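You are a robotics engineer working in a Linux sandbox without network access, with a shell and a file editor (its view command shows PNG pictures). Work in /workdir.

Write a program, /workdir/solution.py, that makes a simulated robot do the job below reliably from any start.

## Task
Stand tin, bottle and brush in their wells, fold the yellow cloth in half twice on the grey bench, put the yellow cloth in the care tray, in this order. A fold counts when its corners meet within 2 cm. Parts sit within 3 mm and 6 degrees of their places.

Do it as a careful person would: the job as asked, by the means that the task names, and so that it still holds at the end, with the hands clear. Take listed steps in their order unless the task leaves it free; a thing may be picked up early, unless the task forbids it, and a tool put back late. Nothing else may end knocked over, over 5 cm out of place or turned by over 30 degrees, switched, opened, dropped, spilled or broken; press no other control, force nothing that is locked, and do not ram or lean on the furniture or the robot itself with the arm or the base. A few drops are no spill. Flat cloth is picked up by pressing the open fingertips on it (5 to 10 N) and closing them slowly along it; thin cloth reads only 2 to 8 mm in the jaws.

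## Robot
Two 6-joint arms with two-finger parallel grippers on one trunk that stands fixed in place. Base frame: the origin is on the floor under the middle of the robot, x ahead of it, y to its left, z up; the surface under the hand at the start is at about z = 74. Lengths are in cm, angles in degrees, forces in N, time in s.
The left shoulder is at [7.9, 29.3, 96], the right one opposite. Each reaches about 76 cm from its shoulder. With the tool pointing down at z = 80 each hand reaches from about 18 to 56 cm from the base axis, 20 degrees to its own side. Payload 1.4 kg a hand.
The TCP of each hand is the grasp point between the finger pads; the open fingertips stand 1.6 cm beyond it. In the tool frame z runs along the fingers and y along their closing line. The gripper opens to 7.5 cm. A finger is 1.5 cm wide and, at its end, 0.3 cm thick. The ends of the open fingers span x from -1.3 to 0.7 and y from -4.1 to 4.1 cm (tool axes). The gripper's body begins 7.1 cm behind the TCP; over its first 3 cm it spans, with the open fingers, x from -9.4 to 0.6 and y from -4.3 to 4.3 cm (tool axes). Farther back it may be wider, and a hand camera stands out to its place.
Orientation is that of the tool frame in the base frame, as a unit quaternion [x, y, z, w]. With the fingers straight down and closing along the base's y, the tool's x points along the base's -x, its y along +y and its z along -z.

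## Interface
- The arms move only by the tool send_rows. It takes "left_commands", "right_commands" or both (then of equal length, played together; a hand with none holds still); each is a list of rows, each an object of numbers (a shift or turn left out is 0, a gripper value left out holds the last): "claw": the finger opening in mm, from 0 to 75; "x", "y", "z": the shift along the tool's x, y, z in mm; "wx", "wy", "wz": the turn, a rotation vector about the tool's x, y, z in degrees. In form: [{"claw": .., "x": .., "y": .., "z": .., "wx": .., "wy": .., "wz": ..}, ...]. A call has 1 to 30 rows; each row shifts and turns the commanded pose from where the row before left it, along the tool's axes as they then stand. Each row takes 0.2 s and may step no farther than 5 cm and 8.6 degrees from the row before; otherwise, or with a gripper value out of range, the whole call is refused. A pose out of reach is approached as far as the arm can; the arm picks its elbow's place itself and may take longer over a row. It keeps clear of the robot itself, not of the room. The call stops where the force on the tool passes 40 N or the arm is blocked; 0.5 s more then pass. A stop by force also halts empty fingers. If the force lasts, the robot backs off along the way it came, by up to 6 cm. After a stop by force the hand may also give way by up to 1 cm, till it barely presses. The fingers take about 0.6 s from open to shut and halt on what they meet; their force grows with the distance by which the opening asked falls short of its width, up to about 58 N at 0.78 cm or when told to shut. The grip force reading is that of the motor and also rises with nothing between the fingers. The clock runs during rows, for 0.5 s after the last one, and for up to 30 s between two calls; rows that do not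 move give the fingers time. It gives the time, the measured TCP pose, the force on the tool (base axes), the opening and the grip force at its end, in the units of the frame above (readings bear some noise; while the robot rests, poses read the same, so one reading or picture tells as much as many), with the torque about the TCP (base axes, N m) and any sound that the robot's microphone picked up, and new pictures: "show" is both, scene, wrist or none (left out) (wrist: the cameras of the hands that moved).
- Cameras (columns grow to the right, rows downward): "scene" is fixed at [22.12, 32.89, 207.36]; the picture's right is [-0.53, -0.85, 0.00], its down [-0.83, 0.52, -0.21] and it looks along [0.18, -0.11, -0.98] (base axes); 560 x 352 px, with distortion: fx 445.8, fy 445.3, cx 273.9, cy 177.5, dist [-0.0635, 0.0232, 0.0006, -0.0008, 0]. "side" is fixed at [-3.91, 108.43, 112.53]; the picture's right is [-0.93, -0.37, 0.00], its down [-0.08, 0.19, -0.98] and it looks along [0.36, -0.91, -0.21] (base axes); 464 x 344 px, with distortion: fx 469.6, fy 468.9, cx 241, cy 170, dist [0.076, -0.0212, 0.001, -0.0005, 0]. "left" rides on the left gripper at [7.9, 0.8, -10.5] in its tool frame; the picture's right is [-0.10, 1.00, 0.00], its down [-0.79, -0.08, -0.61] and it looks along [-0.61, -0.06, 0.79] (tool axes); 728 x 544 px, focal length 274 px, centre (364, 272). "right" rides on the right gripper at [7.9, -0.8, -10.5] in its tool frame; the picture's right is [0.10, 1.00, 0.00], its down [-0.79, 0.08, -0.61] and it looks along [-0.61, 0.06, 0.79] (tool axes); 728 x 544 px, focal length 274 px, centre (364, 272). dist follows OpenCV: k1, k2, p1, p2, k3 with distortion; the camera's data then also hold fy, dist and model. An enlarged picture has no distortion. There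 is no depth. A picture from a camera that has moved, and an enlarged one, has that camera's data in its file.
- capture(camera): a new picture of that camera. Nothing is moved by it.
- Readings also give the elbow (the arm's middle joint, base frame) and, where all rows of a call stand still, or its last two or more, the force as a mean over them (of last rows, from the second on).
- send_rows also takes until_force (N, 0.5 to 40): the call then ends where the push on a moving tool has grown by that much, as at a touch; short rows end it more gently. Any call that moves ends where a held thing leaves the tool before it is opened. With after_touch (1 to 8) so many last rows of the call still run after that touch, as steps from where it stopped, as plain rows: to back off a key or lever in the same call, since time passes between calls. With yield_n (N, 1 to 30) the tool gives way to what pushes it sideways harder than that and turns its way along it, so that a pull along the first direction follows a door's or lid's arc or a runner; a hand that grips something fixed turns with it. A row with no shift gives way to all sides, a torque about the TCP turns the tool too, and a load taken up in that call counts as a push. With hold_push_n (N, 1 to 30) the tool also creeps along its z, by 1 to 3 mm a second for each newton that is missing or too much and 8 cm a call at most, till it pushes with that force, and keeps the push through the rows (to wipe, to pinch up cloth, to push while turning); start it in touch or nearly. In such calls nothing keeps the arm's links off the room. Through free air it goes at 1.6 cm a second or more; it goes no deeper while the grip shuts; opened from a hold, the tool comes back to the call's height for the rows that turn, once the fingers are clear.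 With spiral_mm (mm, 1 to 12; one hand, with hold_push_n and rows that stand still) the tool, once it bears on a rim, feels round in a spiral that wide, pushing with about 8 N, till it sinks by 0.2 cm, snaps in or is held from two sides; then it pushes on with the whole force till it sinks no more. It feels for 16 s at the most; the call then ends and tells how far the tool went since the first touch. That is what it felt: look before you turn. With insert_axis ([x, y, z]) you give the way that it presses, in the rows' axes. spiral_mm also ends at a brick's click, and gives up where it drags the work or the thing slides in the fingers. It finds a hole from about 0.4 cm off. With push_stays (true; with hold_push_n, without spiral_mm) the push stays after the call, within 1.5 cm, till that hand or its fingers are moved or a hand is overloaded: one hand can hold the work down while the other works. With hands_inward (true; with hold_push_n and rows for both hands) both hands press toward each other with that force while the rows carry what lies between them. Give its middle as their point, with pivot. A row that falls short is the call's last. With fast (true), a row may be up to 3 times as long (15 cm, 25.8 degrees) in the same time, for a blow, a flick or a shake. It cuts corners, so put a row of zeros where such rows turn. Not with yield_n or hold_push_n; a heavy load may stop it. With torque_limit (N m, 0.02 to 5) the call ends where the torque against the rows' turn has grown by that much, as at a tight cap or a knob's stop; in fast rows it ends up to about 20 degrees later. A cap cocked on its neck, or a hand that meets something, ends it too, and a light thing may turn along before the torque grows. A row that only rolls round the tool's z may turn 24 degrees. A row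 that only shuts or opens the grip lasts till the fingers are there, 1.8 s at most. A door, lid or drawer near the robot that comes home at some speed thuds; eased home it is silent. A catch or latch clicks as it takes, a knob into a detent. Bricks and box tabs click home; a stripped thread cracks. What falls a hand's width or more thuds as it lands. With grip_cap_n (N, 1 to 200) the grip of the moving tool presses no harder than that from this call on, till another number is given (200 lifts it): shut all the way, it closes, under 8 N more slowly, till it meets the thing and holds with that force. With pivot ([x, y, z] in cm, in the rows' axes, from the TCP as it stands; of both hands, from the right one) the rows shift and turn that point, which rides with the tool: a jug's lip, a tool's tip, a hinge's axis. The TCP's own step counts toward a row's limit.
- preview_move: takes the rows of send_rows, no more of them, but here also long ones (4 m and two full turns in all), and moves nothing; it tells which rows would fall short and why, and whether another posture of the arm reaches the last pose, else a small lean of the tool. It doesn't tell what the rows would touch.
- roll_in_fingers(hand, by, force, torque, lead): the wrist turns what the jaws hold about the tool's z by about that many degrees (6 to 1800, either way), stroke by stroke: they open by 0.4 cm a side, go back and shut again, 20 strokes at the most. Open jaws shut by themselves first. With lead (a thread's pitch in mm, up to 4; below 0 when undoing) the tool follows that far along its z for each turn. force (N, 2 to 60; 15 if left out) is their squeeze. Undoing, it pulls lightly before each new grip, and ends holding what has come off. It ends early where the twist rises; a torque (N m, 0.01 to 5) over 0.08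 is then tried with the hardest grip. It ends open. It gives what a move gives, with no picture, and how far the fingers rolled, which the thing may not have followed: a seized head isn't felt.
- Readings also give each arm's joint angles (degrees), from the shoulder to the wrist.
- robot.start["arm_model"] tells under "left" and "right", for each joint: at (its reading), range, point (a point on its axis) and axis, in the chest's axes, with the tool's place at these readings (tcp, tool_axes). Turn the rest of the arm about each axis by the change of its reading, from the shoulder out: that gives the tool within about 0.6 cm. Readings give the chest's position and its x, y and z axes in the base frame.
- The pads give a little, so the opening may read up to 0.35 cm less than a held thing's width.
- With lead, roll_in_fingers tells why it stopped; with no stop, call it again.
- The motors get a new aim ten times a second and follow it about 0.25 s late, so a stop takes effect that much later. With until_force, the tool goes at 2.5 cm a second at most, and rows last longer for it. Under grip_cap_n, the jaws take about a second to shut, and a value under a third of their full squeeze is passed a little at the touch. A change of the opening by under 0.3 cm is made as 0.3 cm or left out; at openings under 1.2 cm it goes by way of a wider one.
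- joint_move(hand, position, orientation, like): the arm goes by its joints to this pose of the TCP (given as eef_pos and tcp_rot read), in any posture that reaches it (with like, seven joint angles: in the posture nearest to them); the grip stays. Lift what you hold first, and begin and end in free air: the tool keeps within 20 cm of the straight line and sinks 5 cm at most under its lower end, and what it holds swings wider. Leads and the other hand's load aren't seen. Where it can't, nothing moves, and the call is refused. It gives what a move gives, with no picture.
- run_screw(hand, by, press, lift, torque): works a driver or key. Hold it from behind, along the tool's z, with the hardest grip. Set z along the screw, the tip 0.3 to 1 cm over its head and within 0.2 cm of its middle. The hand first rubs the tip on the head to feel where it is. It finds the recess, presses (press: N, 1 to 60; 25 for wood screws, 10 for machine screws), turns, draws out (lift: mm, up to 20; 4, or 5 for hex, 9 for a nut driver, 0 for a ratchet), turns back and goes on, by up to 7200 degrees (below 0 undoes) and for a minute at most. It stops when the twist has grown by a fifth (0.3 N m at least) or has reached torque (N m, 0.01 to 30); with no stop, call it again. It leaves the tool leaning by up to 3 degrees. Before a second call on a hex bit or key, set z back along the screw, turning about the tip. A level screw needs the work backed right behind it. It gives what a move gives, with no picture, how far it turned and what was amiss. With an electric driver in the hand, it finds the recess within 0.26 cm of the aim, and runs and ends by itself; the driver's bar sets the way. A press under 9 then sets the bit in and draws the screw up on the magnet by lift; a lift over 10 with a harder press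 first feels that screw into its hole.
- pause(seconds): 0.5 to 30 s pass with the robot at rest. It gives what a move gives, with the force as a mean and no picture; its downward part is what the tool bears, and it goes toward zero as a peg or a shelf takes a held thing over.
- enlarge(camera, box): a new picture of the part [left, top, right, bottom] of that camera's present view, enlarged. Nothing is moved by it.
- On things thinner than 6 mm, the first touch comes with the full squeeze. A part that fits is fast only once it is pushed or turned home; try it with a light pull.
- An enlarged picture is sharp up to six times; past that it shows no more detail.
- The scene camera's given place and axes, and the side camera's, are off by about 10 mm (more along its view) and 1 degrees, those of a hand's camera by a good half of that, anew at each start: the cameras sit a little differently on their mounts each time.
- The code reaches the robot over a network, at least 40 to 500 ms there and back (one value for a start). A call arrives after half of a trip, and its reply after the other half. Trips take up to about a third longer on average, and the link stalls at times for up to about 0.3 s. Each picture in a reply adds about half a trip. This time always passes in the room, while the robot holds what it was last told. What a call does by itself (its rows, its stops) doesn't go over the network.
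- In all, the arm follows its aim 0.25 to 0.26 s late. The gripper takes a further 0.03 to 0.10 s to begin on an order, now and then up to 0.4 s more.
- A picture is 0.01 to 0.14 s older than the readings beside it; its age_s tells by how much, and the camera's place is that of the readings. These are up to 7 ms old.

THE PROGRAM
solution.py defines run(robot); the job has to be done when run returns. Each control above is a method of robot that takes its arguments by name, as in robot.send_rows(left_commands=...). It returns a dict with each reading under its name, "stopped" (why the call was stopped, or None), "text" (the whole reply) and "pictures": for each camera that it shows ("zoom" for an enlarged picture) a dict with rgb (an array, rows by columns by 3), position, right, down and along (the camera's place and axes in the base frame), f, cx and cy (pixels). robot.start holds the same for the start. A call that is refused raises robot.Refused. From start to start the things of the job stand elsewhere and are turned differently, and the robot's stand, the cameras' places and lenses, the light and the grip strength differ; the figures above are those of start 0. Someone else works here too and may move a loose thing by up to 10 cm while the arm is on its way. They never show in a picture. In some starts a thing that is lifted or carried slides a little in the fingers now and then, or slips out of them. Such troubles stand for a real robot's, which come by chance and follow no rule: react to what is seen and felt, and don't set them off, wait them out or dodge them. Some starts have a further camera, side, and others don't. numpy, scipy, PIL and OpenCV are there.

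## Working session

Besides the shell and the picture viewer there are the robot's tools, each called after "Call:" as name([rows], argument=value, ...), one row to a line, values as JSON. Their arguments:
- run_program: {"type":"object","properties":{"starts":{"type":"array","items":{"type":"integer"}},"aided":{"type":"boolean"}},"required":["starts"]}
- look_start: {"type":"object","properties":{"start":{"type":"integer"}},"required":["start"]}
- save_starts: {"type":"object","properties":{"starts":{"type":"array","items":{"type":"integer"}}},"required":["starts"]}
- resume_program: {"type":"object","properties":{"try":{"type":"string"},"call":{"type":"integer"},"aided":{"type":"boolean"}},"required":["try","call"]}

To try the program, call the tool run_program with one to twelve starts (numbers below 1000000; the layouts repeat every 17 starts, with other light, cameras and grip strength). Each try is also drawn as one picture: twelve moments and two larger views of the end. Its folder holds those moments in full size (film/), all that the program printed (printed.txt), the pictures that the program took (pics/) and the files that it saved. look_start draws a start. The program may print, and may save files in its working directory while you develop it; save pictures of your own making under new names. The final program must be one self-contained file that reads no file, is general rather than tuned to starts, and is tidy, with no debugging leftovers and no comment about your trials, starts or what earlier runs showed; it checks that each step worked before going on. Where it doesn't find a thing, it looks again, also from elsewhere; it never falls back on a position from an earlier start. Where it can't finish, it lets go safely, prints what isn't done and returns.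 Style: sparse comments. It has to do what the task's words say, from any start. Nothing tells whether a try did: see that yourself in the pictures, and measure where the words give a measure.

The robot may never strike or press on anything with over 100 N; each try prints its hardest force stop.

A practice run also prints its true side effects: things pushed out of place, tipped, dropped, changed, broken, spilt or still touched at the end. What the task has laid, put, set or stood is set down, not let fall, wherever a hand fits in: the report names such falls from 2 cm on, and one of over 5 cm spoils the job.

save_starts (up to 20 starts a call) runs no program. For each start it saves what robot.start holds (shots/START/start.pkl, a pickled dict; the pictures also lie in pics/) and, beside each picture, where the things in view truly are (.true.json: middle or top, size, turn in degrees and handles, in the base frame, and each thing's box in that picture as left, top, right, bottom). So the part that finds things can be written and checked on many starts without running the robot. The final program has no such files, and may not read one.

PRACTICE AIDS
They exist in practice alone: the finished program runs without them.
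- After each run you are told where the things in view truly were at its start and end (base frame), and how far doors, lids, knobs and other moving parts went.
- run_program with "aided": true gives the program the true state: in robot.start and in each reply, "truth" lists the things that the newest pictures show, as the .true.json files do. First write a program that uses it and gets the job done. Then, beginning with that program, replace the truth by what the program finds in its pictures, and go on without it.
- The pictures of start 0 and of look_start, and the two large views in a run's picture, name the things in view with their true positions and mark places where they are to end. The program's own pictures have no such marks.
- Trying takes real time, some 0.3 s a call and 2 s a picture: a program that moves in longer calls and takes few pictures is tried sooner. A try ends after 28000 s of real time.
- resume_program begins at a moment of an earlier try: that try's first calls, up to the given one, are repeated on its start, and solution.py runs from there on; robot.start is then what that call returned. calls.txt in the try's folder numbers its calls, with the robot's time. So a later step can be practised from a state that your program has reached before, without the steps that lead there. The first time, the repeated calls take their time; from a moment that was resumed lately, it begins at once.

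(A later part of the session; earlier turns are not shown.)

```bash
cd /workdir && cat src/f_parts.py src/g_handling.py
```

```text
# ---------------------------------------------------------------- seeing the parts

TO_LIGHT, TO_DARK, OFF_WOOD = (0.8, 0.0, 0.0), (-0.8, 0.0, 0.0), (-0.7, 0.0, 0.7)


def ring(radius, z, eye, side, contrast, count=36):
    """A level circle's edges: those that face the eye (side 1), the others (-1) or all (0)."""
    shape = circle(radius, count)
    rows = level_edges(shape, z, contrast)
    return rows[faces(shape, eye) == (side > 0)] if side else rows


def flanks(radius, low, high, eye):
    spread = np.degrees(np.arccos(radius / max(norm(eye[:2]), radius)))
    outward = np.repeat(np.c_[heading(bearing(eye) + np.array([-spread, spread])).T, [0, 0]], 4, axis=0)
    return edges(radius * outward + np.tile(np.linspace(low, high, 4), 2)[:, None] * UP, UP, outward, TO_LIGHT)


def tin_edges(eye):
    return np.concatenate([ring(2.13, 2.4, eye, 0, TO_LIGHT), ring(2.32, 2.4, eye, 0, TO_DARK),
                           ring(2.715, 0.08, eye, 1, TO_LIGHT), ring(2.755, 2.31, eye, -1, TO_LIGHT),
                           flanks(2.73, 0.4, 2.0, eye)])


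def bottle_edges(eye):
    return np.concatenate([ring(1.64, 1.35, eye, 1, TO_LIGHT), ring(1.64, 3.89, eye, 1, TO_DARK),
                           ring(0.92, 5.34, eye, 1, TO_LIGHT, 24), ring(0.92, 6.7, eye, -1, TO_LIGHT, 24),
                           flanks(1.64, 1.5, 3.5, eye), flanks(0.92, 5.7, 6.5, eye)])


def brush_edges(eye):
    core, normals = rectangle((4.07, 1.175), 0.25)
    ahead = ((eye[:2] - core) * normals).sum(1)
    out, up = 0.42 * unit(np.c_[np.full(len(core), eye[2] - 2), -ahead]).T
    wood = level_edges((core + out[:, None] * normals, normals), np.where(ahead > 0, 1.44, 2.28) + up, OFF_WOOD)
    feet, normals = rectangle((4.36, 1.44), 0.4)
    return np.r_[wood, level_edges((feet, normals), 0, TO_LIGHT)[((eye[:2] - feet) * normals).sum(1) > 0.3 * eye[2]]]


def is_dark(rgb):
    return (rgb.max(-1) < 0.6) & ~is_brown(rgb)


def is_wood(rgb):
    red, green, blue = np.moveaxis(rgb, -1, 0)
    return (red > 1.12 * green) & (blue < 0.88 * green) & (blue > 0.48 * green) & (green > 0.4)


class Part:
    """A thing that goes in a well. Its frame lies in the middle of its underside, with x along it."""

    def __init__(self, name, size, grip, well, rim, edges_from, has_colour):
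        self.name, (self.length, self.width, self.height), self.grip = name, size, grip
        self.seat, self.depth = flat(*well, 0, TRAY_FLOOR), rim - TRAY_FLOOR
        self.edges_from, self.has_colour = edges_from, has_colour
        self.round = self.length == self.width
        self.pose = self.home = None

    def hull(self):
        outline = (circle(self.width / 2, 16) if self.round else rectangle((self.length / 2, self.width / 2), 0.8))[0]
        return np.concatenate([np.c_[outline, np.full(len(outline), z)] for z in (0, self.height)])

    def merit(self, view, pose):
        points, _, outward, contrast = np.split(self.edges_from(apply(inverse(pose), view.pose[:3, 3])), 4, axis=1)
        inner, outer = (view.pixels(points + side * outward, pose) for side in (-0.3, 0.3))
        step = ((view.colours(outer) - view.colours(inner)) * contrast).sum(1)
        return np.mean(np.clip(step, -0.05, 0.2) * view.shows(inner) * view.shows(outer))

    def fit(self, view, guesses, doubt, share=0.6):
        """The best of the fits from these guesses, or None."""
        scale = np.clip(view.focal / norm(guesses[0][:3, 3] - view.pose[:3, 3]) / 18, 0.5, 1.0)
        reaches, middle = [int(scale * reach + 1) for reach in (8, 5, 3, 2, 2)], self.height / 2 * UP
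        best = max((Fit(view, guess, self.edges_from, doubt, reaches, middle) for guess in guesses), key=lambda fit: fit.hits)
        return best.pose if best.share > share and best.hits > 22 else None

    def search(self, view, middle, radius, tray, on_tray=False):
        """The pose of the part, standing near a place on the bench or on the tray, or None."""
        level = BENCH + on_tray * TRAY_FLOOR
        plan = Plan(view, middle[:2] - radius, middle[:2] + radius, level + self.height, 0.5)
        size = int(1.3 * self.width) | 1
        crowd = cv2.blur((self.has_colour(plan.rgb) & plan.seen).astype(np.float32), (size, size)) > 0.35
        pale = cv2.blur(((plan.rgb.min(-1) > 0.5) & plan.seen).astype(np.float32), (21, 21)) > 0.25
        beyond = beyond_tray(tray, plan.places)
        places = plan.places[crowd & (beyond < -1 if on_tray else pale & (beyond > 1))]
        yaws = [0] if self.round else range(0, 180, 30)
        if len(places) == 0:
            return None
        poses = [flat(*place, yaw, level) for place in places[::1 + len(places) * len(yaws) // 3000] for yaw in yaws]
        merits, guesses = np.array([self.merit(view, pose) for pose in poses]), []
        for index in np.argsort(-merits)[:4]:
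            nearby = [poses[index] @ flat(x, y, yaw, 0) for x, y in np.mgrid[-0.6:0.7:0.3, -0.6:0.7:0.3].reshape(2, -1).T
                      for yaw in ([0] if self.round else (-12, -6, 0, 6, 12))]
            guesses.append(max(nearby, key=lambda pose: self.merit(view, pose)))
        pose = self.fit(view, guesses, [1, 1, 8, 0.6, 0.6, 0.15])
        if pose is None:
            tilts = [about(self.height * UP, np.r_[12 * heading(way), 0, 0, 0, 0.4]) for way in range(0, 360, 90)]
            pose = self.fit(view, [guess @ tilt for guess in guesses[:2] for tilt in tilts], [12, 12, 8, 1, 1, 0.6], 0.7)
        return pose

    def seen_near(self, view, guess):
        """The pose of the part where it is within a centimetre of the guess, or None."""
        tilt = 0.5 if abs(guess[2, 3] - BENCH) < 0.3 else 5.0
        steps = [(0, 0, 0), (0.5, 0, 0), (-0.5, 0, 0), (0, 0.5, 0), (0, -0.5, 0), (0, 0, 0.5), (0, 0, -0.5)]
        return self.fit(view, [shifted(guess, step) for step in steps], [tilt, tilt, 3, 0.4, 0.4, 0.3], 0.5)

    def seen_held(self, view, tool, held):
        """The part's pose in the tool's frame after it may have slid in the fingers, or None."""
        tilt = 5.0 if self.round else 0.6
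        guesses = [shifted(tool @ held, along * tool[:3, 0] - down * UP)
                   for down in (0, 0.5, -0.5, 1.0, 1.5, 2.0) for along in (0, 0.5, -0.5)]
        pose = self.fit(view, guesses, [tilt, tilt, 3, 0.4, 0.4, 0.3], 0.5)
        return None if pose is None else inverse(tool) @ pose


def make_parts():
    return [Part("tin", (5.6, 5.6, 2.4), 1.15, TIN_WELL, 1.33, tin_edges, is_dark),
            Part("bottle", (3.2, 3.2, 6.8), 2.6, BOTTLE_WELL, 1.5, bottle_edges, is_dark),
            Part("brush", (9.0, 3.2, 2.8), 1.3, BRUSH_WELL, 1.3, brush_edges, is_wood)]


# ---------------------------------------------------------------- standing the parts in their wells

SAFE_HEIGHT, CARRY_HEIGHT, HOVER, SPARE_OPENING = 10.0, 4.2, 0.5, 1.9
LOOKOUTS = [(-20, 0), (-20, 16), (-18, -15), (-6, -8), (-6, 10), (-26, 6), (4, -18)]


def spot(rig, view, part, middle, radius):
    for on_tray in (False, True):
        pose = part.search(view, middle, radius, rig.tray, on_tray)
        if pose is not None:
            return pose
    return None


def find_part(rig, part, parts):
    arm = rig.right
    for x, y in LOOKOUTS:
        place = rig.tray[:3, 3] + [x, y, 20]
        place[0] = max(place[0], 29)
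        rig.jump(arm, within_reach(arm, place, arm.toward(place) / 2, 5))
        view = rig.look(arm)
        for other in parts:
            if other.pose is None:
                other.pose = spot(rig, view, other, place, 30)
        if part.pose is not None:
            return
    raise Unfinished("the %s was not found standing" % part.name)


def pose_at_well(rig, part):
    """The yaw and the least lean with which the hand reaches the part's well."""
    well = rig.tray @ part.seat
    yaw = rig.right.toward(well[:3, 3])
    if not part.round:
        yaw += wrap(bearing(well[:3, 0]) - yaw, 180)
    for lean in range(5, 41, 5):
        poses = [tip_pose(well[:3, 3] + (part.grip + height) * UP, pointing(yaw, lean)) for height in (-0.5, 5)]
        if all(map(rig.right.reaches, poses)):
            return yaw, lean
    raise Unfinished("the %s's well is out of reach" % part.name)


def room_for_hand(rig, pose, part, parts):
    """The least distance from the open fingers and the camera to the bench, the tray and the other parts."""
    half = (part.width + SPARE_OPENING) / 2
    hand = apply(pose, [[x, side * (half + 0.4), z] for x, z in ((0.7, 1.6), (-0.8, 1.6), (-2, 0)) for side in (-1, 1)]
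                 + [[x, y, -9.5] for x in (7, 10) for y in (-3, 0, 2)])
    height, beyond = hand[:, 2] - BENCH, beyond_tray(rig.tray, hand)
    room = [np.maximum(np.abs(beyond + 0.3) - 0.3, height - TRAY_TOP).min(), (height + 0.6 * (beyond > 0)).min()]
    for other in parts:
        if other is not part and other.pose is not None:
            local = apply(inverse(other.pose), hand)
            local[:, 0] = np.maximum(np.abs(local[:, 0]) - (other.length - other.width) / 2, 0)
            room.append(np.maximum(np.hypot(*local[:, :2].T) - other.width / 2, local[:, 2] - other.height).min())
    return min(room)


def grip_pose(rig, part, parts):
    """The grip that leaves most room, is square to the part and suits its well best."""
    arm, middle = rig.right, apply(part.pose, part.grip * UP)
    lean, natural = pose_at_well(rig, part)[1], arm.toward(middle)
    yaws = natural + np.arange(-90, 91, 10) if part.round else bearing(part.pose[:3, 0]) + np.array([0, 180])
    tilt = np.degrees(np.cross(UP, part.pose[:3, 2]))
    options = []
    for yaw in yaws:
        for extra in (0, 5, 10, 20, -10, -20, -30):
            pose = tip_pose(middle, turn(tilt) @ pointing(yaw, lean + extra))
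            if arm.reaches(pose) and arm.reaches(shifted(pose, 5 * UP), 0.3):
                cost = abs(wrap(yaw - natural)) / 100 + (extra / 10 if extra >= 0 else 1 - extra / 30) + 2 * abs(pose[2, 1])
                options.append((cost - 4 * min(room_for_hand(rig, pose, part, parts), 1.2), pose))
    if not options:
        raise Unfinished("the %s is out of reach" % part.name)
    return min(options, key=lambda option: option[0])[1]


def raised(arm, pose, height):
    """The pose with the fingertips at this height, leaning outward as far as the arm needs."""
    return carried(arm, pose[:3, :3], on_bench(tip_of(pose), height))


def go_above(rig, arm, pose):
    """Brings an empty hand above a pose, by a way that passes over everything on the bench."""
    if tip_of(arm.pose)[2] < BENCH + SAFE_HEIGHT - 1:
        rig.move({arm: [raised(arm, arm.pose, SAFE_HEIGHT)]}, step=2.0)
    change = change_of(arm.pose[:3, 3], pose @ inverse(arm.pose))
    if norm(change[:3]) > 40 or norm(change[3:]) > 22 or not arm.sure:
        rig.jump(arm, raised(arm, pose, SAFE_HEIGHT + 5))
    rig.move({arm: [raised(arm, pose, SAFE_HEIGHT)]})


def pick_up(rig, part, parts):
    """Grips the part where it stands. Returns its pose in the tool's frame, or None if it must be tried anew."""
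    arm, grip = rig.right, grip_pose(rig, part, parts)
    go_above(rig, arm, grip)
    for height in (part.height - part.grip + 1.3, 0):
        rig.move({arm: [shifted(grip, height * UP)]}, step=1.5, opening=part.width + SPARE_OPENING)
        rig.settle([arm])
        view, before = rig.look(arm), part.pose
        part.pose = part.seen_near(view, before)
        if part.pose is None:
            part.pose = spot(rig, view, part, before[:3, 3], 15)
        if part.pose is None or norm(part.pose[:3, 3] - before[:3, 3]) > 1.5:
            return None
        spin = 0 if part.round else wrap(bearing(part.pose[:3, 0]) - bearing(before[:3, 0]), 180)
        grip = tip_pose(apply(part.pose, part.grip * UP), turn([0, 0, spin]) @ grip[:3, :3])
    if norm(tip_of(arm.pose) - tip_of(grip)) > 0.3:
        rig.move({arm: [grip]})
        rig.settle([arm])
    rig.grip([arm], [0] * 7, grip_cap_n=40)
    if not holds(arm, part):
        return None
    held = inverse(arm.pose) @ part.pose
    seen = part.seen_held(rig.look(arm), arm.pose, held)
    return shifted(held, [0, -held[1, 3], 0]) if seen is None else seen


def holds(arm, part):
    return abs(arm.opening - part.width + 0.1) < 0.5


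def in_well(part, pose, tray):
    """The pose that a part would have in its well, turned no more than is needed."""
    well = tray @ part.seat
    yaw = bearing((inverse(well) @ pose)[:3, 0])
    return well @ flat(0, 0, yaw if part.round else 180 * round(yaw / 180), 0)


def is_seated(part, pose, tray):
    outline = part.hull()[:len(part.hull()) // 2]
    off = apply(inverse(in_well(part, pose, tray)) @ pose, outline) - outline
    return off[:, 2].max() < 0.6 * part.depth and off[:, 2].mean() < 0.3 and np.hypot(*off[:, :2].T).max() < 0.5


def tray_behind(rig, view, part, pose, parts):
    """The tray's pose from what the parts leave in sight of it, or None."""
    for other in parts:
        if other.pose is not None:
            view.hide(1.05 * other.hull(), pose if other is part else other.pose)
    return tray_in(rig, view)


def upright_at(rig, part, held, place, fixed):
    """The pose in which the hand can best stand the held part at a place, or None. A fixed brush keeps its line."""
    arm, options = rig.right, []
    for yaw in range(0, 360, 180 if fixed and not part.round else 10):
        pose = place @ flat(0, 0, yaw, 0)
        hand = pose @ inverse(held)
        if apply(hand, [10, 0, -9.5])[2] > BENCH + 3 and all(arm.reaches(shifted(hand, z * UP), 0.5) for z in (-0.5, 4)):
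            options.append((abs(wrap(bearing(hand[:3, 1]) - 90 - arm.toward(place[:3, 3]))), pose))
    return min(options, key=lambda option: option[0])[1] if options else None


def carry(rig, part, held, goals):
    """Lifts the held part and takes it low over these poses. Returns whether it is still held."""
    arm = rig.right
    if not arm.sure:
        rig.jump(arm, arm.pose)

    def lift_needed():
        return BENCH + CARRY_HEIGHT - apply(arm.pose @ held, part.hull())[:, 2].min()

    for attempt in range(3):
        if lift_needed() > 0.7 and holds(arm, part):
            rig.move({arm: [raised(arm, arm.pose, tip_of(arm.pose)[2] - BENCH + lift_needed())]}, step=1.5, rest=2)
    for pose in goals:
        if not holds(arm, part) or lift_needed() > 1.2:
            return False
        rig.move({arm: [shifted(pose, (BENCH + CARRY_HEIGHT - pose[2, 3]) * UP) @ inverse(held)]}, step=2.0, rest=2)
        rig.settle([arm], 0.4, 1.5, 2)
    return holds(arm, part)


def lower_into_well(rig, part, held, parts):
    """Sets the held part down in its well. Returns its pose in the tool's frame, and whether the well was seen."""
    arm, tray = rig.right, rig.tray

    def measured():
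        nonlocal held, tray
        view = rig.look(arm)
        seen = part.seen_held(view, arm.pose, held)
        held = held if seen is None else seen
        tray = tray_behind(rig, view, part, arm.pose @ held, parts)
        return tray is not None and holds(arm, part)

    def from_seat(height):
        return shifted(in_well(part, arm.pose @ held, tray), height * UP) @ inverse(held)

    for attempt in range(5):
        if not measured():
            return held, False
        miss = change_of((arm.pose @ held)[:3, 3], from_seat(part.depth + HOVER) @ inverse(arm.pose))
        if norm(miss[3:5]) > 2.5 and not carry(rig, part, held, [from_seat(0) @ held]):
            return held, False
        if attempt == 4 or attempt and norm(miss[3:5]) < 0.1 and norm(miss[:3]) < 2:
            break
        rig.move({arm: [from_seat(part.depth + HOVER + 0.3 * (attempt == 0))]}, step=1.0)
        rig.settle([arm], 0.08)
    rig.move({arm: [from_seat(-0.3)]}, step=0.4)
    if measured() and not is_seated(part, arm.pose @ held, tray):
        rig.play({arm: [arm.aim] * 5}, hold_push_n=8, spiral_mm=5, insert_axis=(-UP @ arm.aim[:3, :3]).tolist())
        arm.restart(arm.read, sure=False)
    return held, True


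def let_part_go(rig, part):
    arm = rig.right
    if not arm.sure:
        rig.jump(arm, arm.pose)
    rig.grip([arm], [part.width + 1.2] * 3)
    rig.move({arm: [raised(arm, arm.pose, tip_of(arm.pose)[2] - BENCH + part.height - part.grip + 3)]}, step=1.0)


def put_back(rig, part, held):
    """Stands the held part where it was first found. Returns its pose in the tool's frame."""
    arm, home = rig.right, upright_at(rig, part, held, part.home, False)
    if home is not None and carry(rig, part, held, [home]):
        seen = part.seen_held(rig.look(arm), arm.pose, held)
        held = held if seen is None else seen
        rig.move({arm: [shifted(home, -0.2 * UP) @ inverse(held)]}, step=0.8)
    elif holds(arm, part):
        rig.move({arm: [shifted(arm.pose, -CARRY_HEIGHT * UP)]}, step=0.5, until_force=6)
    return held


def try_to_seat(rig, part, parts):
    """Takes the part to its well once, and notes where it is afterwards."""
    arm, held = rig.right, pick_up(rig, part, parts)
    if held is None:
        rig.grip([arm], [part.width + SPARE_OPENING] * 2)
        return
    goal, down = upright_at(rig, part, held, rig.tray @ part.seat, True), False
    if goal is not None:
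        # The brush comes in lengthwise, past the bottle.
        direct = part.round or beyond_tray(rig.tray, part.pose[:3, 3]) < 0
        if carry(rig, part, held, [goal] if direct else [shifted(goal, -13 * rig.tray[:3, 0]), goal]):
            held, down = lower_into_well(rig, part, held, parts)
    lost_tray = goal is not None and holds(arm, part) and not down
    if holds(arm, part) and not down:
        held = put_back(rig, part, held)
    place = arm.pose @ held
    let_part_go(rig, part)
    view = rig.look(arm)
    part.pose = part.seen_near(view, in_well(part, place, rig.tray)) if down else None
    if part.pose is None:
        part.pose = spot(rig, view, part, place[:3, 3], 15)
    if lost_tray:
        go_above(rig, arm, arm.pose)
        find_tray_again(rig)
    elif down and part.pose is not None:
        tray = tray_behind(rig, view, part, part.pose, parts)
        part.pose = part.pose if tray is None else rig.tray @ inverse(tray) @ part.pose


def stand_in_well(rig, part, parts):
    for attempt in range(8):
        if part.pose is None:
            go_above(rig, rig.right, rig.right.pose)
            find_part(rig, part, parts)
        if is_seated(part, part.pose, rig.tray):
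            return
        if part.pose[2, 2] > 0.99 and beyond_tray(rig.tray, part.pose[:3, 3]) > part.length / 2 or part.home is None:
            part.home = flat(*part.pose[:2, 3], bearing(part.pose[:3, 0]))
        try_to_seat(rig, part, parts)
    if part.pose is None or not is_seated(part, part.pose, rig.tray):
        raise Unfinished("the %s could not be stood in its well" % part.name)
```

```bash
cd /workdir && cat src/h_cloth.py src/a_geometry.py dev/dbg.py dev/c1.py dev/y2.py dev/cl8.py dev/p2.py
```

```text
# ---------------------------------------------------------------- seeing the cloth and the bench

def outlines(view, mask, blocked, z):
    """The outlines of a mask's patches on a level, largest first, without their blocked parts."""
    mask = cv2.morphologyEx((mask & (view.hidden == 0)).astype(np.uint8), cv2.MORPH_OPEN, np.ones((3, 3), np.uint8))
    contours = cv2.findContours(mask, cv2.RETR_EXTERNAL, cv2.CHAIN_APPROX_NONE)[0]
    blocked = np.pad((view.hidden | blocked)[1:-1, 1:-1], 1, constant_values=1)
    blocked = cv2.dilate(blocked, np.ones((5, 5), np.uint8))
    patches = []
    for contour in sorted(contours, key=cv2.contourArea, reverse=True)[:5]:
        pixels = contour[blocked[contour[:, 0, 1], contour[:, 0, 0]] == 0, 0]
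        points = view.on_level(pixels, z)
        points = points[(apply(inverse(view.pose), points)[:, 2] > 0) & (np.abs(points[:, :2] - (45, 15)) < 55).all(1)]
        if len(points) > 30:
            points[:, 2] = BENCH
            patches.append(points[np.unique(np.rint(points / 0.15), axis=0, return_index=True)[1]])
    return patches


def cloth_patches(view, height=0.15):
    return outlines(view, is_yellow(view.rgb), False, BENCH + height)


def cloth_outline(view, height=0.15):
    return (cloth_patches(view, height) + [np.zeros((0, 3))])[0]


def fit_side(outline, start, end, width):
    """The straight part of an outline near a line, as a point and a direction, or None."""
    middle, along = (start + end) / 2, unit(end - start)
    across = np.cross(UP, along)
    run, off = (outline - middle) @ along, (outline - middle) @ across
    near = (np.abs(run) < norm(end - start) / 2) & (np.abs(off) < width)
    run, off = run[near], off[near]
    if len(run) < 12:
        return None
    slopes, offsets = np.mgrid[-0.3:0.31:0.02, -width:width:0.1].reshape(2, -1)
    votes = np.maximum(1 - ((off - slopes[:, None] * run - offsets[:, None]) / 0.35) ** 2, 0).sum(1)
    best = (votes * (1 - np.abs(slopes))).argmax()
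    close = np.abs(off - slopes[best] * run - offsets[best]) < 0.4
    if close.sum() < 12 or np.ptp(run[close]) < 2:
        return None
    slope, offset = np.polyfit(run[close], off[close], 1)
    return middle + offset * across, unit(along + slope * across)


def crossing(first, second):
    (point, along), (other, way) = first, second
    return point + along * np.cross(other - point, way)[2] / np.cross(along, way)[2]


def bench_edge(view, start, end, width):
    """The bench's edge near a line, as a point and a direction, or None."""
    cloth = cv2.dilate(is_yellow(view.rgb).astype(np.uint8), np.ones((7, 7), np.uint8))
    patches = outlines(view, (view.rgb.min(-1) > 0.52) | (cloth > 0), cloth, BENCH)
    return fit_side(patches[0], start, end, width) if patches else None


def cloth_corner(view, guess, outward, radius, height=0.15):
    """The cloth's outermost corner near a guess, or None."""
    outline = cloth_outline(view, height)
    near = outline[np.linalg.norm(outline - guess, axis=1) < radius]
    if len(near) < 15:
        return None
    corner = near[(near @ outward).argmax()]
    around = outline[np.linalg.norm(outline - corner, axis=1) < 2.5] - corner
    aside = around @ np.cross(UP, outward)
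    return corner if aside.min() < -1 and aside.max() > 1 and (around @ outward).max() < 0.2 else None


class Sheet:
    """A four-sided outline. Its corners are near left, near right, far right and far left, seen along a bearing."""

    def __init__(self, outline, ahead=0.0):
        box = cv2.boxPoints(cv2.minAreaRect(outline[:, :2].astype(np.float32))).astype(float)
        order = np.argsort([(bearing(corner - box.mean(0)) - 90 - ahead) % 360 for corner in box])
        box = np.c_[box, np.full(4, BENCH)][order]
        sides = [fit_side(outline, start, end, 2.0) or (start, unit(end - start))
                 for start, end in zip(box, np.roll(box, -1, 0))]
        self.corners = a, b, c, d = np.array([crossing(sides[k - 1], sides[k]) for k in range(4)])
        self.middle, self.outline = self.corners.mean(0), outline
        self.length, self.width = norm(b + c - a - d) / 2, norm(c + d - a - b) / 2
        self.right = unit(b + c - a - d)
        self.far = np.cross(UP, self.right)

    def measures(self, length, width, within):
        return abs(self.length - length) < within and abs(self.width - width) < within
"""Stands tin, bottle and brush in their wells, folds the cloth twice and lays it in the tray.

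Lengths are in cm and angles in degrees. Poses are 4x4 matrices in a frame in which the bench is
level at BENCH. The cameras and the arms are calibrated against the tray while the program runs.
"""
import itertools

import cv2
import numpy as np
from scipy.ndimage import map_coordinates
from scipy.optimize import least_squares
from scipy.spatial.transform import Rotation

BENCH = 74.0
UP = np.array([0.0, 0.0, 1.0])


class Unfinished(Exception):
    """A step could not be done."""


# ---------------------------------------------------------------- geometry

def turn(vector):
    return cv2.Rodrigues(np.radians(np.asarray(vector, float)))[0]


def turn_vector(matrix):
    return Rotation.from_matrix(matrix).as_rotvec(degrees=True)


def frame(rotation=np.eye(3), place=(0, 0, 0)):
    pose = np.eye(4)
    pose[:3, :3], pose[:3, 3] = rotation, place
    return pose


def inverse(pose):
    return frame(pose[:3, :3].T, -pose[:3, :3].T @ pose[:3, 3])


def apply(pose, points):
    return np.asarray(points, float) @ pose[:3, :3].T + pose[:3, 3]


def about(pivot, change):
    """A turn by change[:3] about the pivot, then a shift by change[3:]."""
    rotation = turn(change[:3])
    return frame(rotation, pivot - rotation @ pivot + change[3:])


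def change_of(pivot, pose):
    return np.r_[turn_vector(pose[:3, :3]), apply(pose, pivot) - pivot]


def shifted(pose, shift):
    return frame(place=shift) @ pose


def between(first, second, share):
    rotation = first[:3, :3] @ turn(share * turn_vector(first[:3, :3].T @ second[:3, :3]))
    return frame(rotation, first[:3, 3] + share * (second[:3, 3] - first[:3, 3]))


def flat(x, y, yaw=0.0, z=BENCH):
    return frame(turn([0, 0, yaw]), [x, y, z])


def on_bench(point, height=0.0):
    return np.r_[point[:2], BENCH + height]


def pointing(yaw, lean=0.0):
    """The tool's rotation with the fingers down, leaning forward about their closing line."""
    return turn([0, 0, yaw]) @ turn([0, -lean, 0]) @ np.diag([-1.0, 1.0, -1.0])


def bearing(vector):
    return float(np.degrees(np.arctan2(vector[1], vector[0])))


def heading(angle):
    return np.array([np.cos(np.radians(angle)), np.sin(np.radians(angle))])


def wrap(angle, period=360.0):
    return (angle + period / 2) % period - period / 2


def norm(vector):
    return float(np.linalg.norm(vector))


def unit(vectors):
    vectors = np.asarray(vectors, float)
    return vectors / np.maximum(np.linalg.norm(vectors, axis=-1, keepdims=True), 1e-9)


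def nearest_rotation(matrix):
    left, _, right = np.linalg.svd(matrix)
    return left @ right


# ---- development aids
import pickle as _pk, time as _time
np.set_printoptions(precision=2, suppress=True, linewidth=220)
_T0 = _time.time()
def LOG(*a):
    with open('dbg.txt', 'a') as f: print(*a, file=f)
class Spy:
    def __init__(s, robot):
        s.r = robot; s.start = robot.start; s.Refused = robot.Refused; s.n = 0; s.truth = {t['name']: t for t in robot.start.get('truth', [])}; s.clock = 0
    def __getattr__(s, name):
        def call(**kw):
            t = _time.time(); r = getattr(s.r, name)(**kw); s.n += 1; s.last = r
            for x in r.get('truth', []): s.truth[x['name']] = x
            s.clock = r.get('clock', s.clock)
            hs = [h for h in ('left', 'right') if h + '_commands' in kw or kw.get('hand') == h]
            LOG('  #%d %s t=%.1f real=%.1f' % (s.n, name, s.clock, _time.time() - t), {k: (len(v) if k.endswith('commands') else v) for k, v in kw.items() if k not in ('position', 'orientation', 'like')},
                *['%s p=%s F=%s T=%s w=%.2f g=%.0f' % (h[0], r[h + '_eef_pos'], r[h + '_ft_force'], r[h + '_ft_torque'], r[h + '_grip_width'], r[h + '_gripper_force']) for h in hs], r.get('stopped') or '')
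            return r
        return call
_add = Arm.add_sighting
def _add2(self, read, camera, fit, guess, pivot):
    e = self.as_true(read, self.errors) @ self.camera_on_tool
    tcp = self.as_true(read, self.errors)[:3, 3]
    LOG('sighting', self.name, len(self.sightings), 'hits', fit.hits, 'share %.2f' % fit.share, 'predicted miss', change_of(tcp, camera @ inverse(e)))
    _add(self, read, camera, fit, guess, pivot)
Arm.add_sighting = _add2
def TW(rig):
    if not hasattr(rig, 'TW'):
        O = np.array(rig.robot.truth['care tray']['top']) + [0, -7.2, -0.6]
        rig.TW = rig.tray @ inverse(flat(O[0], O[1]))
    return rig.TW
def true_corners(rig):
    return apply(TW(rig), rig.robot.truth['yellow cloth']['own_corners'])
def zoom(rig, cam, P, half):
    P = apply(inverse(TW(rig)), P)
    if cam not in rig.robot.start['pictures']: return
    p = rig.robot.start['pictures'][cam]; q = np.array([p['right'], p['down'], p['along']]) @ (np.array(P) - p['position'])
    u = q[:2] / q[2] * p['f'] + [p['cx'], p['cy']]; H, W = p['rgb'].shape[:2]; a = half * p['f'] / q[2]; c = a * H / W
    u = np.clip(u, [a, c], [W - a, H - c])
    return rig.robot.enlarge(camera=cam, box=[int(u[0] - a), int(u[1] - c), int(u[0] + a), int(u[1] + c)])
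def tips(arm):
    return apply(arm.pose, [[0.1, s * (arm.opening / 2 + 0.15), 1.6] for s in (-1, 1)])
def setup(robot, arms='rl'):
    robot = Spy(robot); rig = Rig(robot)
    locate_tray(rig)
    if robot.truth: TW(rig)
    park(rig, rig.left)
    for arm in (rig.right, rig.left):
        if arm.name[0] in arms: survey(rig, arm)
        if arm is rig.right: park(rig, arm)
    return rig
def guarded(f):
    def run(robot):
        import traceback
        try: f(robot)
        except Unfinished as why: LOG('UNFINISHED', why)
        except Exception: LOG('UNFINISHED crash', traceback.format_exc())
    return run
def save_state(rig, name, **extra):
    import zlib, base64
    d = dict(arms=[dict(a.__dict__) for a in rig.arms], rig={k: v for k, v in rig.__dict__.items() if k not in ('robot', 'arms', 'left', 'right', 'overhead')}, extra=extra, truth=rig.robot.truth,
             overhead=(dict(rig.overhead[0], rgb=np.zeros_like(rig.overhead[0]['rgb'])), rig.overhead[1]), cams={c: dict(p, rgb=np.zeros_like(p['rgb'])) for c, p in rig.robot.start['pictures'].items()})
    open(name + '.state', 'w').write(base64.b64encode(zlib.compress(_pk.dumps(d))).decode())
    LOG('STATE', name, 'call', rig.robot.n, 'clock', rig.robot.clock, 'at', rig.left.read[:3, 3])
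def load_state(robot):
    import zlib, base64
    now = np.r_[robot.start['left_eef_pos'], robot.start['right_eef_pos']]
    d = min((_pk.loads(zlib.decompress(base64.b64decode(s))) for s in STATES), key=lambda d: norm(np.r_[d['arms'][0]['read'][:3, 3], d['arms'][1]['read'][:3, 3]] - now))
    rig = Rig.__new__(Rig); rig.__dict__.update(d['rig']); rig.robot = Spy(robot); rig.robot.start = dict(robot.start, pictures=d['cams']); rig.overhead = d['overhead']
    rig.robot.truth = {**d['truth'], **rig.robot.truth}
    rig.arms = rig.left, rig.right = Arm.__new__(Arm), Arm.__new__(Arm)
    for a, v in zip(rig.arms, d['arms']): a.__dict__.update(v)
    LOG('resumed, off by', np.r_[rig.left.read[:3, 3], rig.right.read[:3, 3]] - now)
    rig.note(robot.start)
    return rig, d['extra']
KEYS = [(28.5, 45.5), (37, 31), (38.0, 37.8), (37, 33), (37.5, 35.1), (38, 27), (34, 36), (37, 25), (33, 30), (34.3, 29.8), (38, 41), (40, 28), (24.7, 28.8), (33, 44), (32, 34), (34, 38), (42, 27)]
def layout(robot):
    c = np.array([t for t in robot.start['truth'] if t['name'] == 'yellow cloth'][0]['own_corners'][0][:2])
    return int(np.argmin(np.linalg.norm(np.array(KEYS) - c, axis=1)))
RIG = []
def r1(a): return np.round(np.asarray(a, float), 1).ravel().tolist()
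def TC(shot=None):
    rig = RIG[0]; C = true_corners(rig)
    if shot: zoom(rig, shot if shot in rig.robot.start['pictures'] else 'scene', C.mean(0) * [1, 1, 0] + [0, 0, max(C[:, 2].mean(), 77)], 18); C = true_corners(rig)
    if not hasattr(rig, 'o'): rig.o = np.argsort([(bearing(c - C.mean(0)) - 90) % 360 for c in C])
    return C[rig.o]
def rel(C, ref, way): return r1(np.array([(C - ref) @ way, (C - ref) @ np.cross(UP, way), C[..., 2] - BENCH]).T)
def wrapf(name, after=None, before=None):
    f = globals()[name]
    def g(*a, **k):
        b = before(*a) if before else None
        r = f(*a, **k)
        if after: LOG(name.upper(), after(r, b, *a))
        return r
    globals()[name] = g
def mx(C): return 'max %.1f' % max(norm(a - b) for a in C for b in C)
def _cc(r, b, view, guess, *a):
    if r is None: return 'None'
    C = TC(); d = np.linalg.norm((C - r)[:, :2], axis=1); return [(int(i), r1((r - C[i])[:2]), r1(C[i, 2] - BENCH)) for i in np.argsort(d)[:2] if d[i] < 3]
wrapf('cloth_corner', _cc)
wrapf('find_edge', lambda r, b, rig, g, o, *a: r1((r - rig.tray[:3, 3] - [-24.5, 73.5, 0]) @ o))
wrapf('find_cloth', lambda r, b, rig: (r1((r.corners - TC())[:2, :2]), r1([r.length, r.width])))
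wrapf('take_corners', lambda r, b, rig, c: (r is not None, rig.left.opening, rig.right.opening, [rel(C, tip_of(a.pose), AHEAD) for a, C in zip(rig.arms, TC('side'))]))
def g1(C): return r1(C[0] - C[3]), r1(C[1] - C[2])
wrapf('lay_in_two', lambda r, b, rig, *a: (r is not None, g1(TC('side'))))
def sdir(C): return 'dir %.0f' % bearing(C[1] + C[2] - C[0] - C[3])
def peek(rig, arm):
    if PEEK: rig.robot.enlarge(camera=arm.name, box=[224, 90, 504, 300])
PEEK = True
HAND = 1
def order(): return ([0, 3], [1, 2]) if HAND > 0 else ([1, 2], [0, 3])
def stack(way, shot=None):
    C = TC(shot); h, f = order(); M = np.array([way, HAND * np.cross(UP, way), UP])
    return 'hT', r1(M @ (C[h[0]] - C[f[1]])), 'hB', r1(M @ (C[h[1]] - C[f[1]])), 'fT', r1(M @ (C[f[0]] - C[f[1]])), mx(C)
def _take(r, b, rig, arm, corner, along, inward, *a):
    peek(rig, arm); C = TC()
    if arm is rig.right: return r, arm.opening, stack(rig.way)
    return r, arm.opening, 'from tip', r1((C[order()[0]] - tip_of(arm.pose)) @ np.array([inward, along, UP]).T)
wrapf('take_edge', _take)
def LOOKED(rig, corner, way):
    C = TC(); rig.looked = 'free', r1(np.array([way, HAND * np.cross(UP, way), UP]) @ np.subtract(*C[order()[1]])), 'dir %.0f' % bearing(way)
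    if not hasattr(rig, 'first'): rig.first = 1; LOG('LANDED', r1((C[order()[1][1]] - corner)[:2]), rig.looked)
def _four(r, b, rig, *a):
    rig.way = r[1]; peek(rig, rig.left); return stack(r[1], 'side'), 'dir %.0f' % bearing(r[1])
wrapf('lay_in_four', _four)
wrapf('lay_in_tray', lambda r, b, rig, *a: (park(rig, rig.right), stack(AHEAD if BY_CORNER and HAND < 0 else -LEFT, 'scene'), 'at', r1(apply(inverse(rig.tray), TC().mean(0))))[1:])
def begin(robot):
    k = layout(robot); rig = setup(robot); rig.k = k; RIG.append(rig); TC(); return rig, k
@guarded
def run(robot):
    global ASIDE, HAND, END_INSET, BY_CORNER
    rig, k = begin(robot)
    HAND, turned, BY_CORNER = [(1, -90, False), (-1, 0, True), (-1, -45, False), (1, -90, True)][k % 4 if k != 11 else 1]
    ASIDE = 0.45 if HAND < 0 else 0; END_INSET = (3, 6, 4.5)[k // 4]; LOG('V', HAND, turned, BY_CORNER, END_INSET)
    do_cloth(rig, HAND, turned)
def rolled(arm, point, way, roll, least=0):
    for lean in sorted(np.arange(-20, 36, 2.5), key=lambda l: abs(l - least - 0.1)):
        P = tip_pose(point, turn(roll * np.cross(way, UP)) @ upright(bearing(way) + 90, lean))
        if arm.reaches(P, 0.5): return P
    raise Unfinished('reach3 %s %s %s' % (arm.name, point, roll))
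def lower_side(way, roll):
    r = np.radians(roll); return -np.sign(roll) * way * np.cos(r) - UP * abs(np.sin(r))
def drag(rig, arm, P, shift, opening, force, spin=0):
    approach(rig, {arm: P}, opening, 4); p = Press(rig, {arm: P}, force); n = int(max(norm(shift) / 3, abs(spin) / 15)) + 1; P0 = P
    for k in list(range(1, n + 1)) + [n]:
        p.adjust(0.5); Q = tip_pose(tip_of(P0) + shift * k / n, turn([0, 0, spin * k / n]) @ P0[:3, :3])
        aims = [between(p.poses[arm], Q, s) @ inverse(p.poses[arm]) @ p.aims[arm] for s in (0.25, 0.5, 0.75, 1, 1)]
        p.aims[arm], p.poses[arm] = aims[-1], Q; rig.play({arm: aims})
    LOG('drag end', tip_of(arm.pose) - tip_of(Q), arm.force)
    p.rise(6)
def fold_two(rig, S):
    L, R = rig.left, rig.right; park(rig, R); HELD, FREE = [0, 3], [1, 2]; T = lambda idx: true_corners(rig)[rig.o][idx]
    truth(rig, 'strip', False); way = unit(on_bench(T(FREE).mean(0)) - on_bench(T(HELD).mean(0))); far = np.cross(UP, way)
    edge = rig.tray[1, 3] + 73.5; o = on_bench(T(HELD).mean(0)); o = o + way * ((T(HELD) - o) @ way).min()
    pairs = lambda: rel(true_corners(rig)[rig.o][[0, 1]] - true_corners(rig)[rig.o][[3, 2]] + BENCH * UP, 0, way)
    before = pairs(); o0 = o
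    for stroke in range(9):
        way = unit(on_bench(T(FREE).mean(0)) - on_bench(T(HELD).mean(0))); far = np.cross(UP, way); o = on_bench(T(HELD).mean(0))
        left = edge + S['flap'] - (o + S['inset'] * far)[1]
        if left < 0.5: break
        go_y = min(left, 9); shift = np.array([np.clip(rig.tray[0, 3] - 24.5 + 4 - o[0], -0.3 * go_y, 0.3 * go_y), go_y, 0]); u = unit(shift)
        roll, force, speed = [(4, 6, 1), (10, 6, 1), (4, 3, 1), (4, 6, 3), (-6, 6, 1), (1.5, 6, 1)][(stroke + S['k']) % 6]; W = 5
        touch = o + 7 * far + 9 * way + 0.3 * UP; P = rolled(L, touch - W / 2 * lower_side(u, roll), u, roll) if False else rolled(L, touch - W / 2 * lower_side(-u, -roll), -u, -roll)
        approach(rig, {L: P}, W, 3); p = Press(rig, {L: P}, force); t0 = tip_of(L.pose); m = int(go_y / 3.1) + 1; n = int(go_y / m / speed / 0.2) + 1
        for _ in range(m):
            p.adjust(0.0); aims = [shifted(p.aims[L], s * shift / m) for s in np.linspace(0, 1, n + 1)[1:]]; p.aims[L] = aims[-1]; rig.play({L: aims})
        went = (tip_of(L.pose) - t0) @ u; p.rise(3); truth(rig, 'dragged', False)
        LOG('DRAG', roll, force, speed, '%.1f %.2f' % (went, (T(HELD).mean(0) - o) @ u / went))
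    shift = np.array([0, edge + S['flap'] - o0[1], 0]); o = o0
    truth(rig, 'over'); rig.look(L); way = unit(on_bench(T(FREE).mean(0)) - on_bench(T(HELD).mean(0))); far = np.cross(UP, way)
    LOG('OVER', 'wanted %.1f got %.1f' % (shift[1], T(HELD).mean(0)[1] - o[1]), 'dir %.0f' % bearing(way), 'held', (T(HELD) - [0, edge, BENCH])[:, 1:].ravel().round(1), 'pairs', before, pairs())
    root = on_bench(T(HELD).mean(0)) + S['inset'] * far; root = root + way * (edge - root[1]) / way[1]
    W = 7.2; at = lambda k, h, w=W: rolled(L, root - k * way + h * UP - w / 2 * lower_side(way, r), way, r)
    for r in (45, 40, 35, 30, 25):
        deep = min(3.0, W * np.sin(np.radians(r)) - 1.4); d = lower_side(way, r)
        try:
            if max(abs(at(*p)[0, 2]) for p in ((S['flap'] + 1, 2.5), (S['flap'] + 1, -deep), (0.4, 0.2, 0.3))) < 0.35: break
        except Unfinished: pass
    LOG('ROLL', r)
    go(rig, [{L: at(S['flap'] + 1, 2.5)}], opening=W, show='wrist'); go(rig, [{L: at(S['flap'] + 1, -deep)}, {L: at(1.0, -deep)}], step=1.2, show='wrist')
    go(rig, [{L: at(0.9, -deep / 2)}, {L: at(0.4, 0.2)}], step=0.6, show='wrist'); truth(rig, 'under'); u = rel(T(HELD), root, way)
    ws = list(np.arange(W - 0.6, 1.2, -0.6)) + [0, 0, 0, 0]
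    why = rig.play({L: [L.aim_for(at(0.4, 0.2, max(w, 0.3))) for w in ws]}, {L: ws}, show='wrist'); truth(rig, 'shut')
    tip0 = tip_of(L.pose); flap = np.linalg.norm(np.cross(T(HELD) - tip0, far), axis=1); side = (T(HELD).mean(0) - tip0) @ far
    LOG('TAKE2', 'w', L.opening, 'under', u, 'shut', rel(T(HELD), tip0, way), 'flap', flap, why)
    F = on_bench(T(FREE).mean(0)); reach = (F - tip0) @ way - flap.mean(); H = S['apex']; r2 = -S['roll2']
    path = [(0.04, 0.25), (0.15, 0.62), (0.32, 0.9), (0.5, 1), (0.68, 0.88), (0.85, 0.55)]
    rows = [{L: rolled(L, on_bench(tip0, 1 + h * (H - 1)) + s * reach * way, way, r + (r2 - r) * s / 0.85)} for s, h in path]
    go(rig, rows[:4], step=1.0, show='wrist'); truth(rig, 'apex'); go(rig, rows[4:], step=1.0, show='wrist'); truth(rig, 'near')
    LOG('NEAR2', 'held', rel(T(HELD), tip_of(L.pose), way), 'free', rel(T(FREE), F, way))
    F = on_bench(T(FREE).mean(0)); side = (T(HELD).mean(0) - tip_of(L.pose)) @ far; end = F - side * far - flap.mean() * way + S['h'] * UP
    go(rig, [{L: rolled(L, end + UP, way, r2)}, {L: rolled(L, end, way, r2)}], step=0.6); rig.settle([L], 0.15, 1.0, 2); truth(rig, 'down')
    LOG('DOWN2', 'held', rel(T(HELD), F, way), 'free', rel(T(FREE), F, way), 'tip', rel(tip_of(L.pose), F, way), L.force)
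    d = lower_side(way, r2); ws = [1.3, 2, 2.7, 3.4, 4.1, 4.5, 4.5]
    rig.play({L: [L.aim_for(rolled(L, end - w / 2 * d, way, r2)) for w in ws]}, {L: ws}, show='wrist')
    go(rig, [{L: rolled(L, end - 2.25 * d + k * way + h * UP, way, r2)} for k, h in ((4.5, 0.5), (6, 5))], step=0.6, show='wrist')
    C = truth(rig, 'fold2'); LOG('GAPS2', 'held', rel(T(HELD), F, way), 'free', rel(T(FREE), F, way), 'max %.1f' % max(norm(a - b) for a in C for b in C))
    P = rolled(L, F + 5 * far - 6 * way + 0.6 * UP, way, 0); go(rig, [{L: shifted(P, 5 * UP)}], opening=6, show='wrist'); p = Press(rig, {L: P}, 6); p.rise(8); park(rig, L)
    C = truth(rig, 'pat', False); LOG('PAT2', 'held', rel(T(HELD), F, way), 'free', rel(T(FREE), F, way), 'max %.1f' % max(norm(a - b) for a in C for b in C))
NAMES = dict(tin='green wax tin', bottle='leather cream bottle', brush='wooden polishing brush')
SHOTS = []; RIG = []
def true_part(rig, p):
    t = rig.robot.truth[NAMES[p.name]]; c = apply(TW(rig), t['centre'])
    return flat(c[0], c[1], t['yaw'] + 90 + bearing(TW(rig)[:3, 0]), c[2] - p.height / 2), t.get('tilt')
def true_tray(rig):
    t = rig.robot.truth['care tray']; return TW(rig) @ flat(*t['top'][:2], t['yaw'] + 90) @ flat(0, -7.2, 0, 0)
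_look = Rig.look
def _look2(rig, arm):
    view = _look(rig, arm); T = TW(rig)
    SHOTS.append(dict(n=rig.robot.n, tag=arm.name, cam=view.pose, tool=arm.pose, read=arm.read, opening=arm.opening, tray=rig.tray, TW=T, truth=dict(rig.robot.truth)))
    _pk.dump(SHOTS, open('shots.pkl', 'wb')); return view
Rig.look = _look2
def traced(name, show=lambda *a: ''):
    f = globals()[name]
    def g(*a, **k):
        r = f(*a, **k); LOG(name.upper(), show(r, *a)); return r
    globals()[name] = g
def _err(rig, p, pose):
    g, tilt = true_part(rig, p); return None if pose is None else (pose[:3, 3] - g[:3, 3]).round(2)
def _well(r, rig, view, p, pose, parts):
    g, tilt = true_part(rig, p); tr = (inverse(true_tray(rig) @ p.seat) @ g)[:3, 3]
    if r is None: return '%s MISSING tray true %s tilt %s' % (p.name, tr, tilt)
    m = inverse(r @ p.seat) @ pose; return '%s seen %s tilt %.1f true %s tilt %s err %s seated %s' % (p.name, m[:3, 3], np.degrees(np.arccos(m[2, 2])), tr, tilt, m[:3, 3] - tr, is_seated(p, pose, r))
traced('tray_behind', _well)
_sh = Part.seen_held
def _sh2(p, view, tool, held):
    r = _sh(p, view, tool, held)
    if r is None: LOG('HELD MISSING', p.name)
    elif norm((r - held)[:3, 3]) > 0.5: LOG('SLID', p.name, (r - held)[:3, 3])
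    return r
Part.seen_held = _sh2
traced('put_back', lambda r, rig, p, *a: p.name)
traced('spot', lambda r, rig, v, p, *a: '%s %s' % (p.name, _err(rig, p, r)))
traced('pick_up', lambda r, rig, p, *a: '%s %s w %.2f' % (p.name, None if r is None else _err(rig, p, rig.right.pose @ r), rig.right.opening))
traced('carry', lambda r, rig, p, *a: '%s %s' % (p.name, r))
traced('lower_into_well', lambda r, rig, p, *a: '%s %s' % (p.name, r[1]))
@guarded
def run(robot):
    rig = setup(robot, ''); survey(rig, rig.right); parts = make_parts()
    for p in parts: stand_in_well(rig, p, parts)
    LOG('DONE', [((inverse(true_tray(rig) @ p.seat) @ true_part(rig, p)[0])[:3, 3].round(1).tolist(), true_part(rig, p)[1]) for p in parts], (true_tray(rig) - rig.TW @ flat(*(np.array([t for t in robot.start['truth'] if t['name'] == 'care tray'][0]['top'][:2]) + [0, -7.2])))[:2, 3])
```

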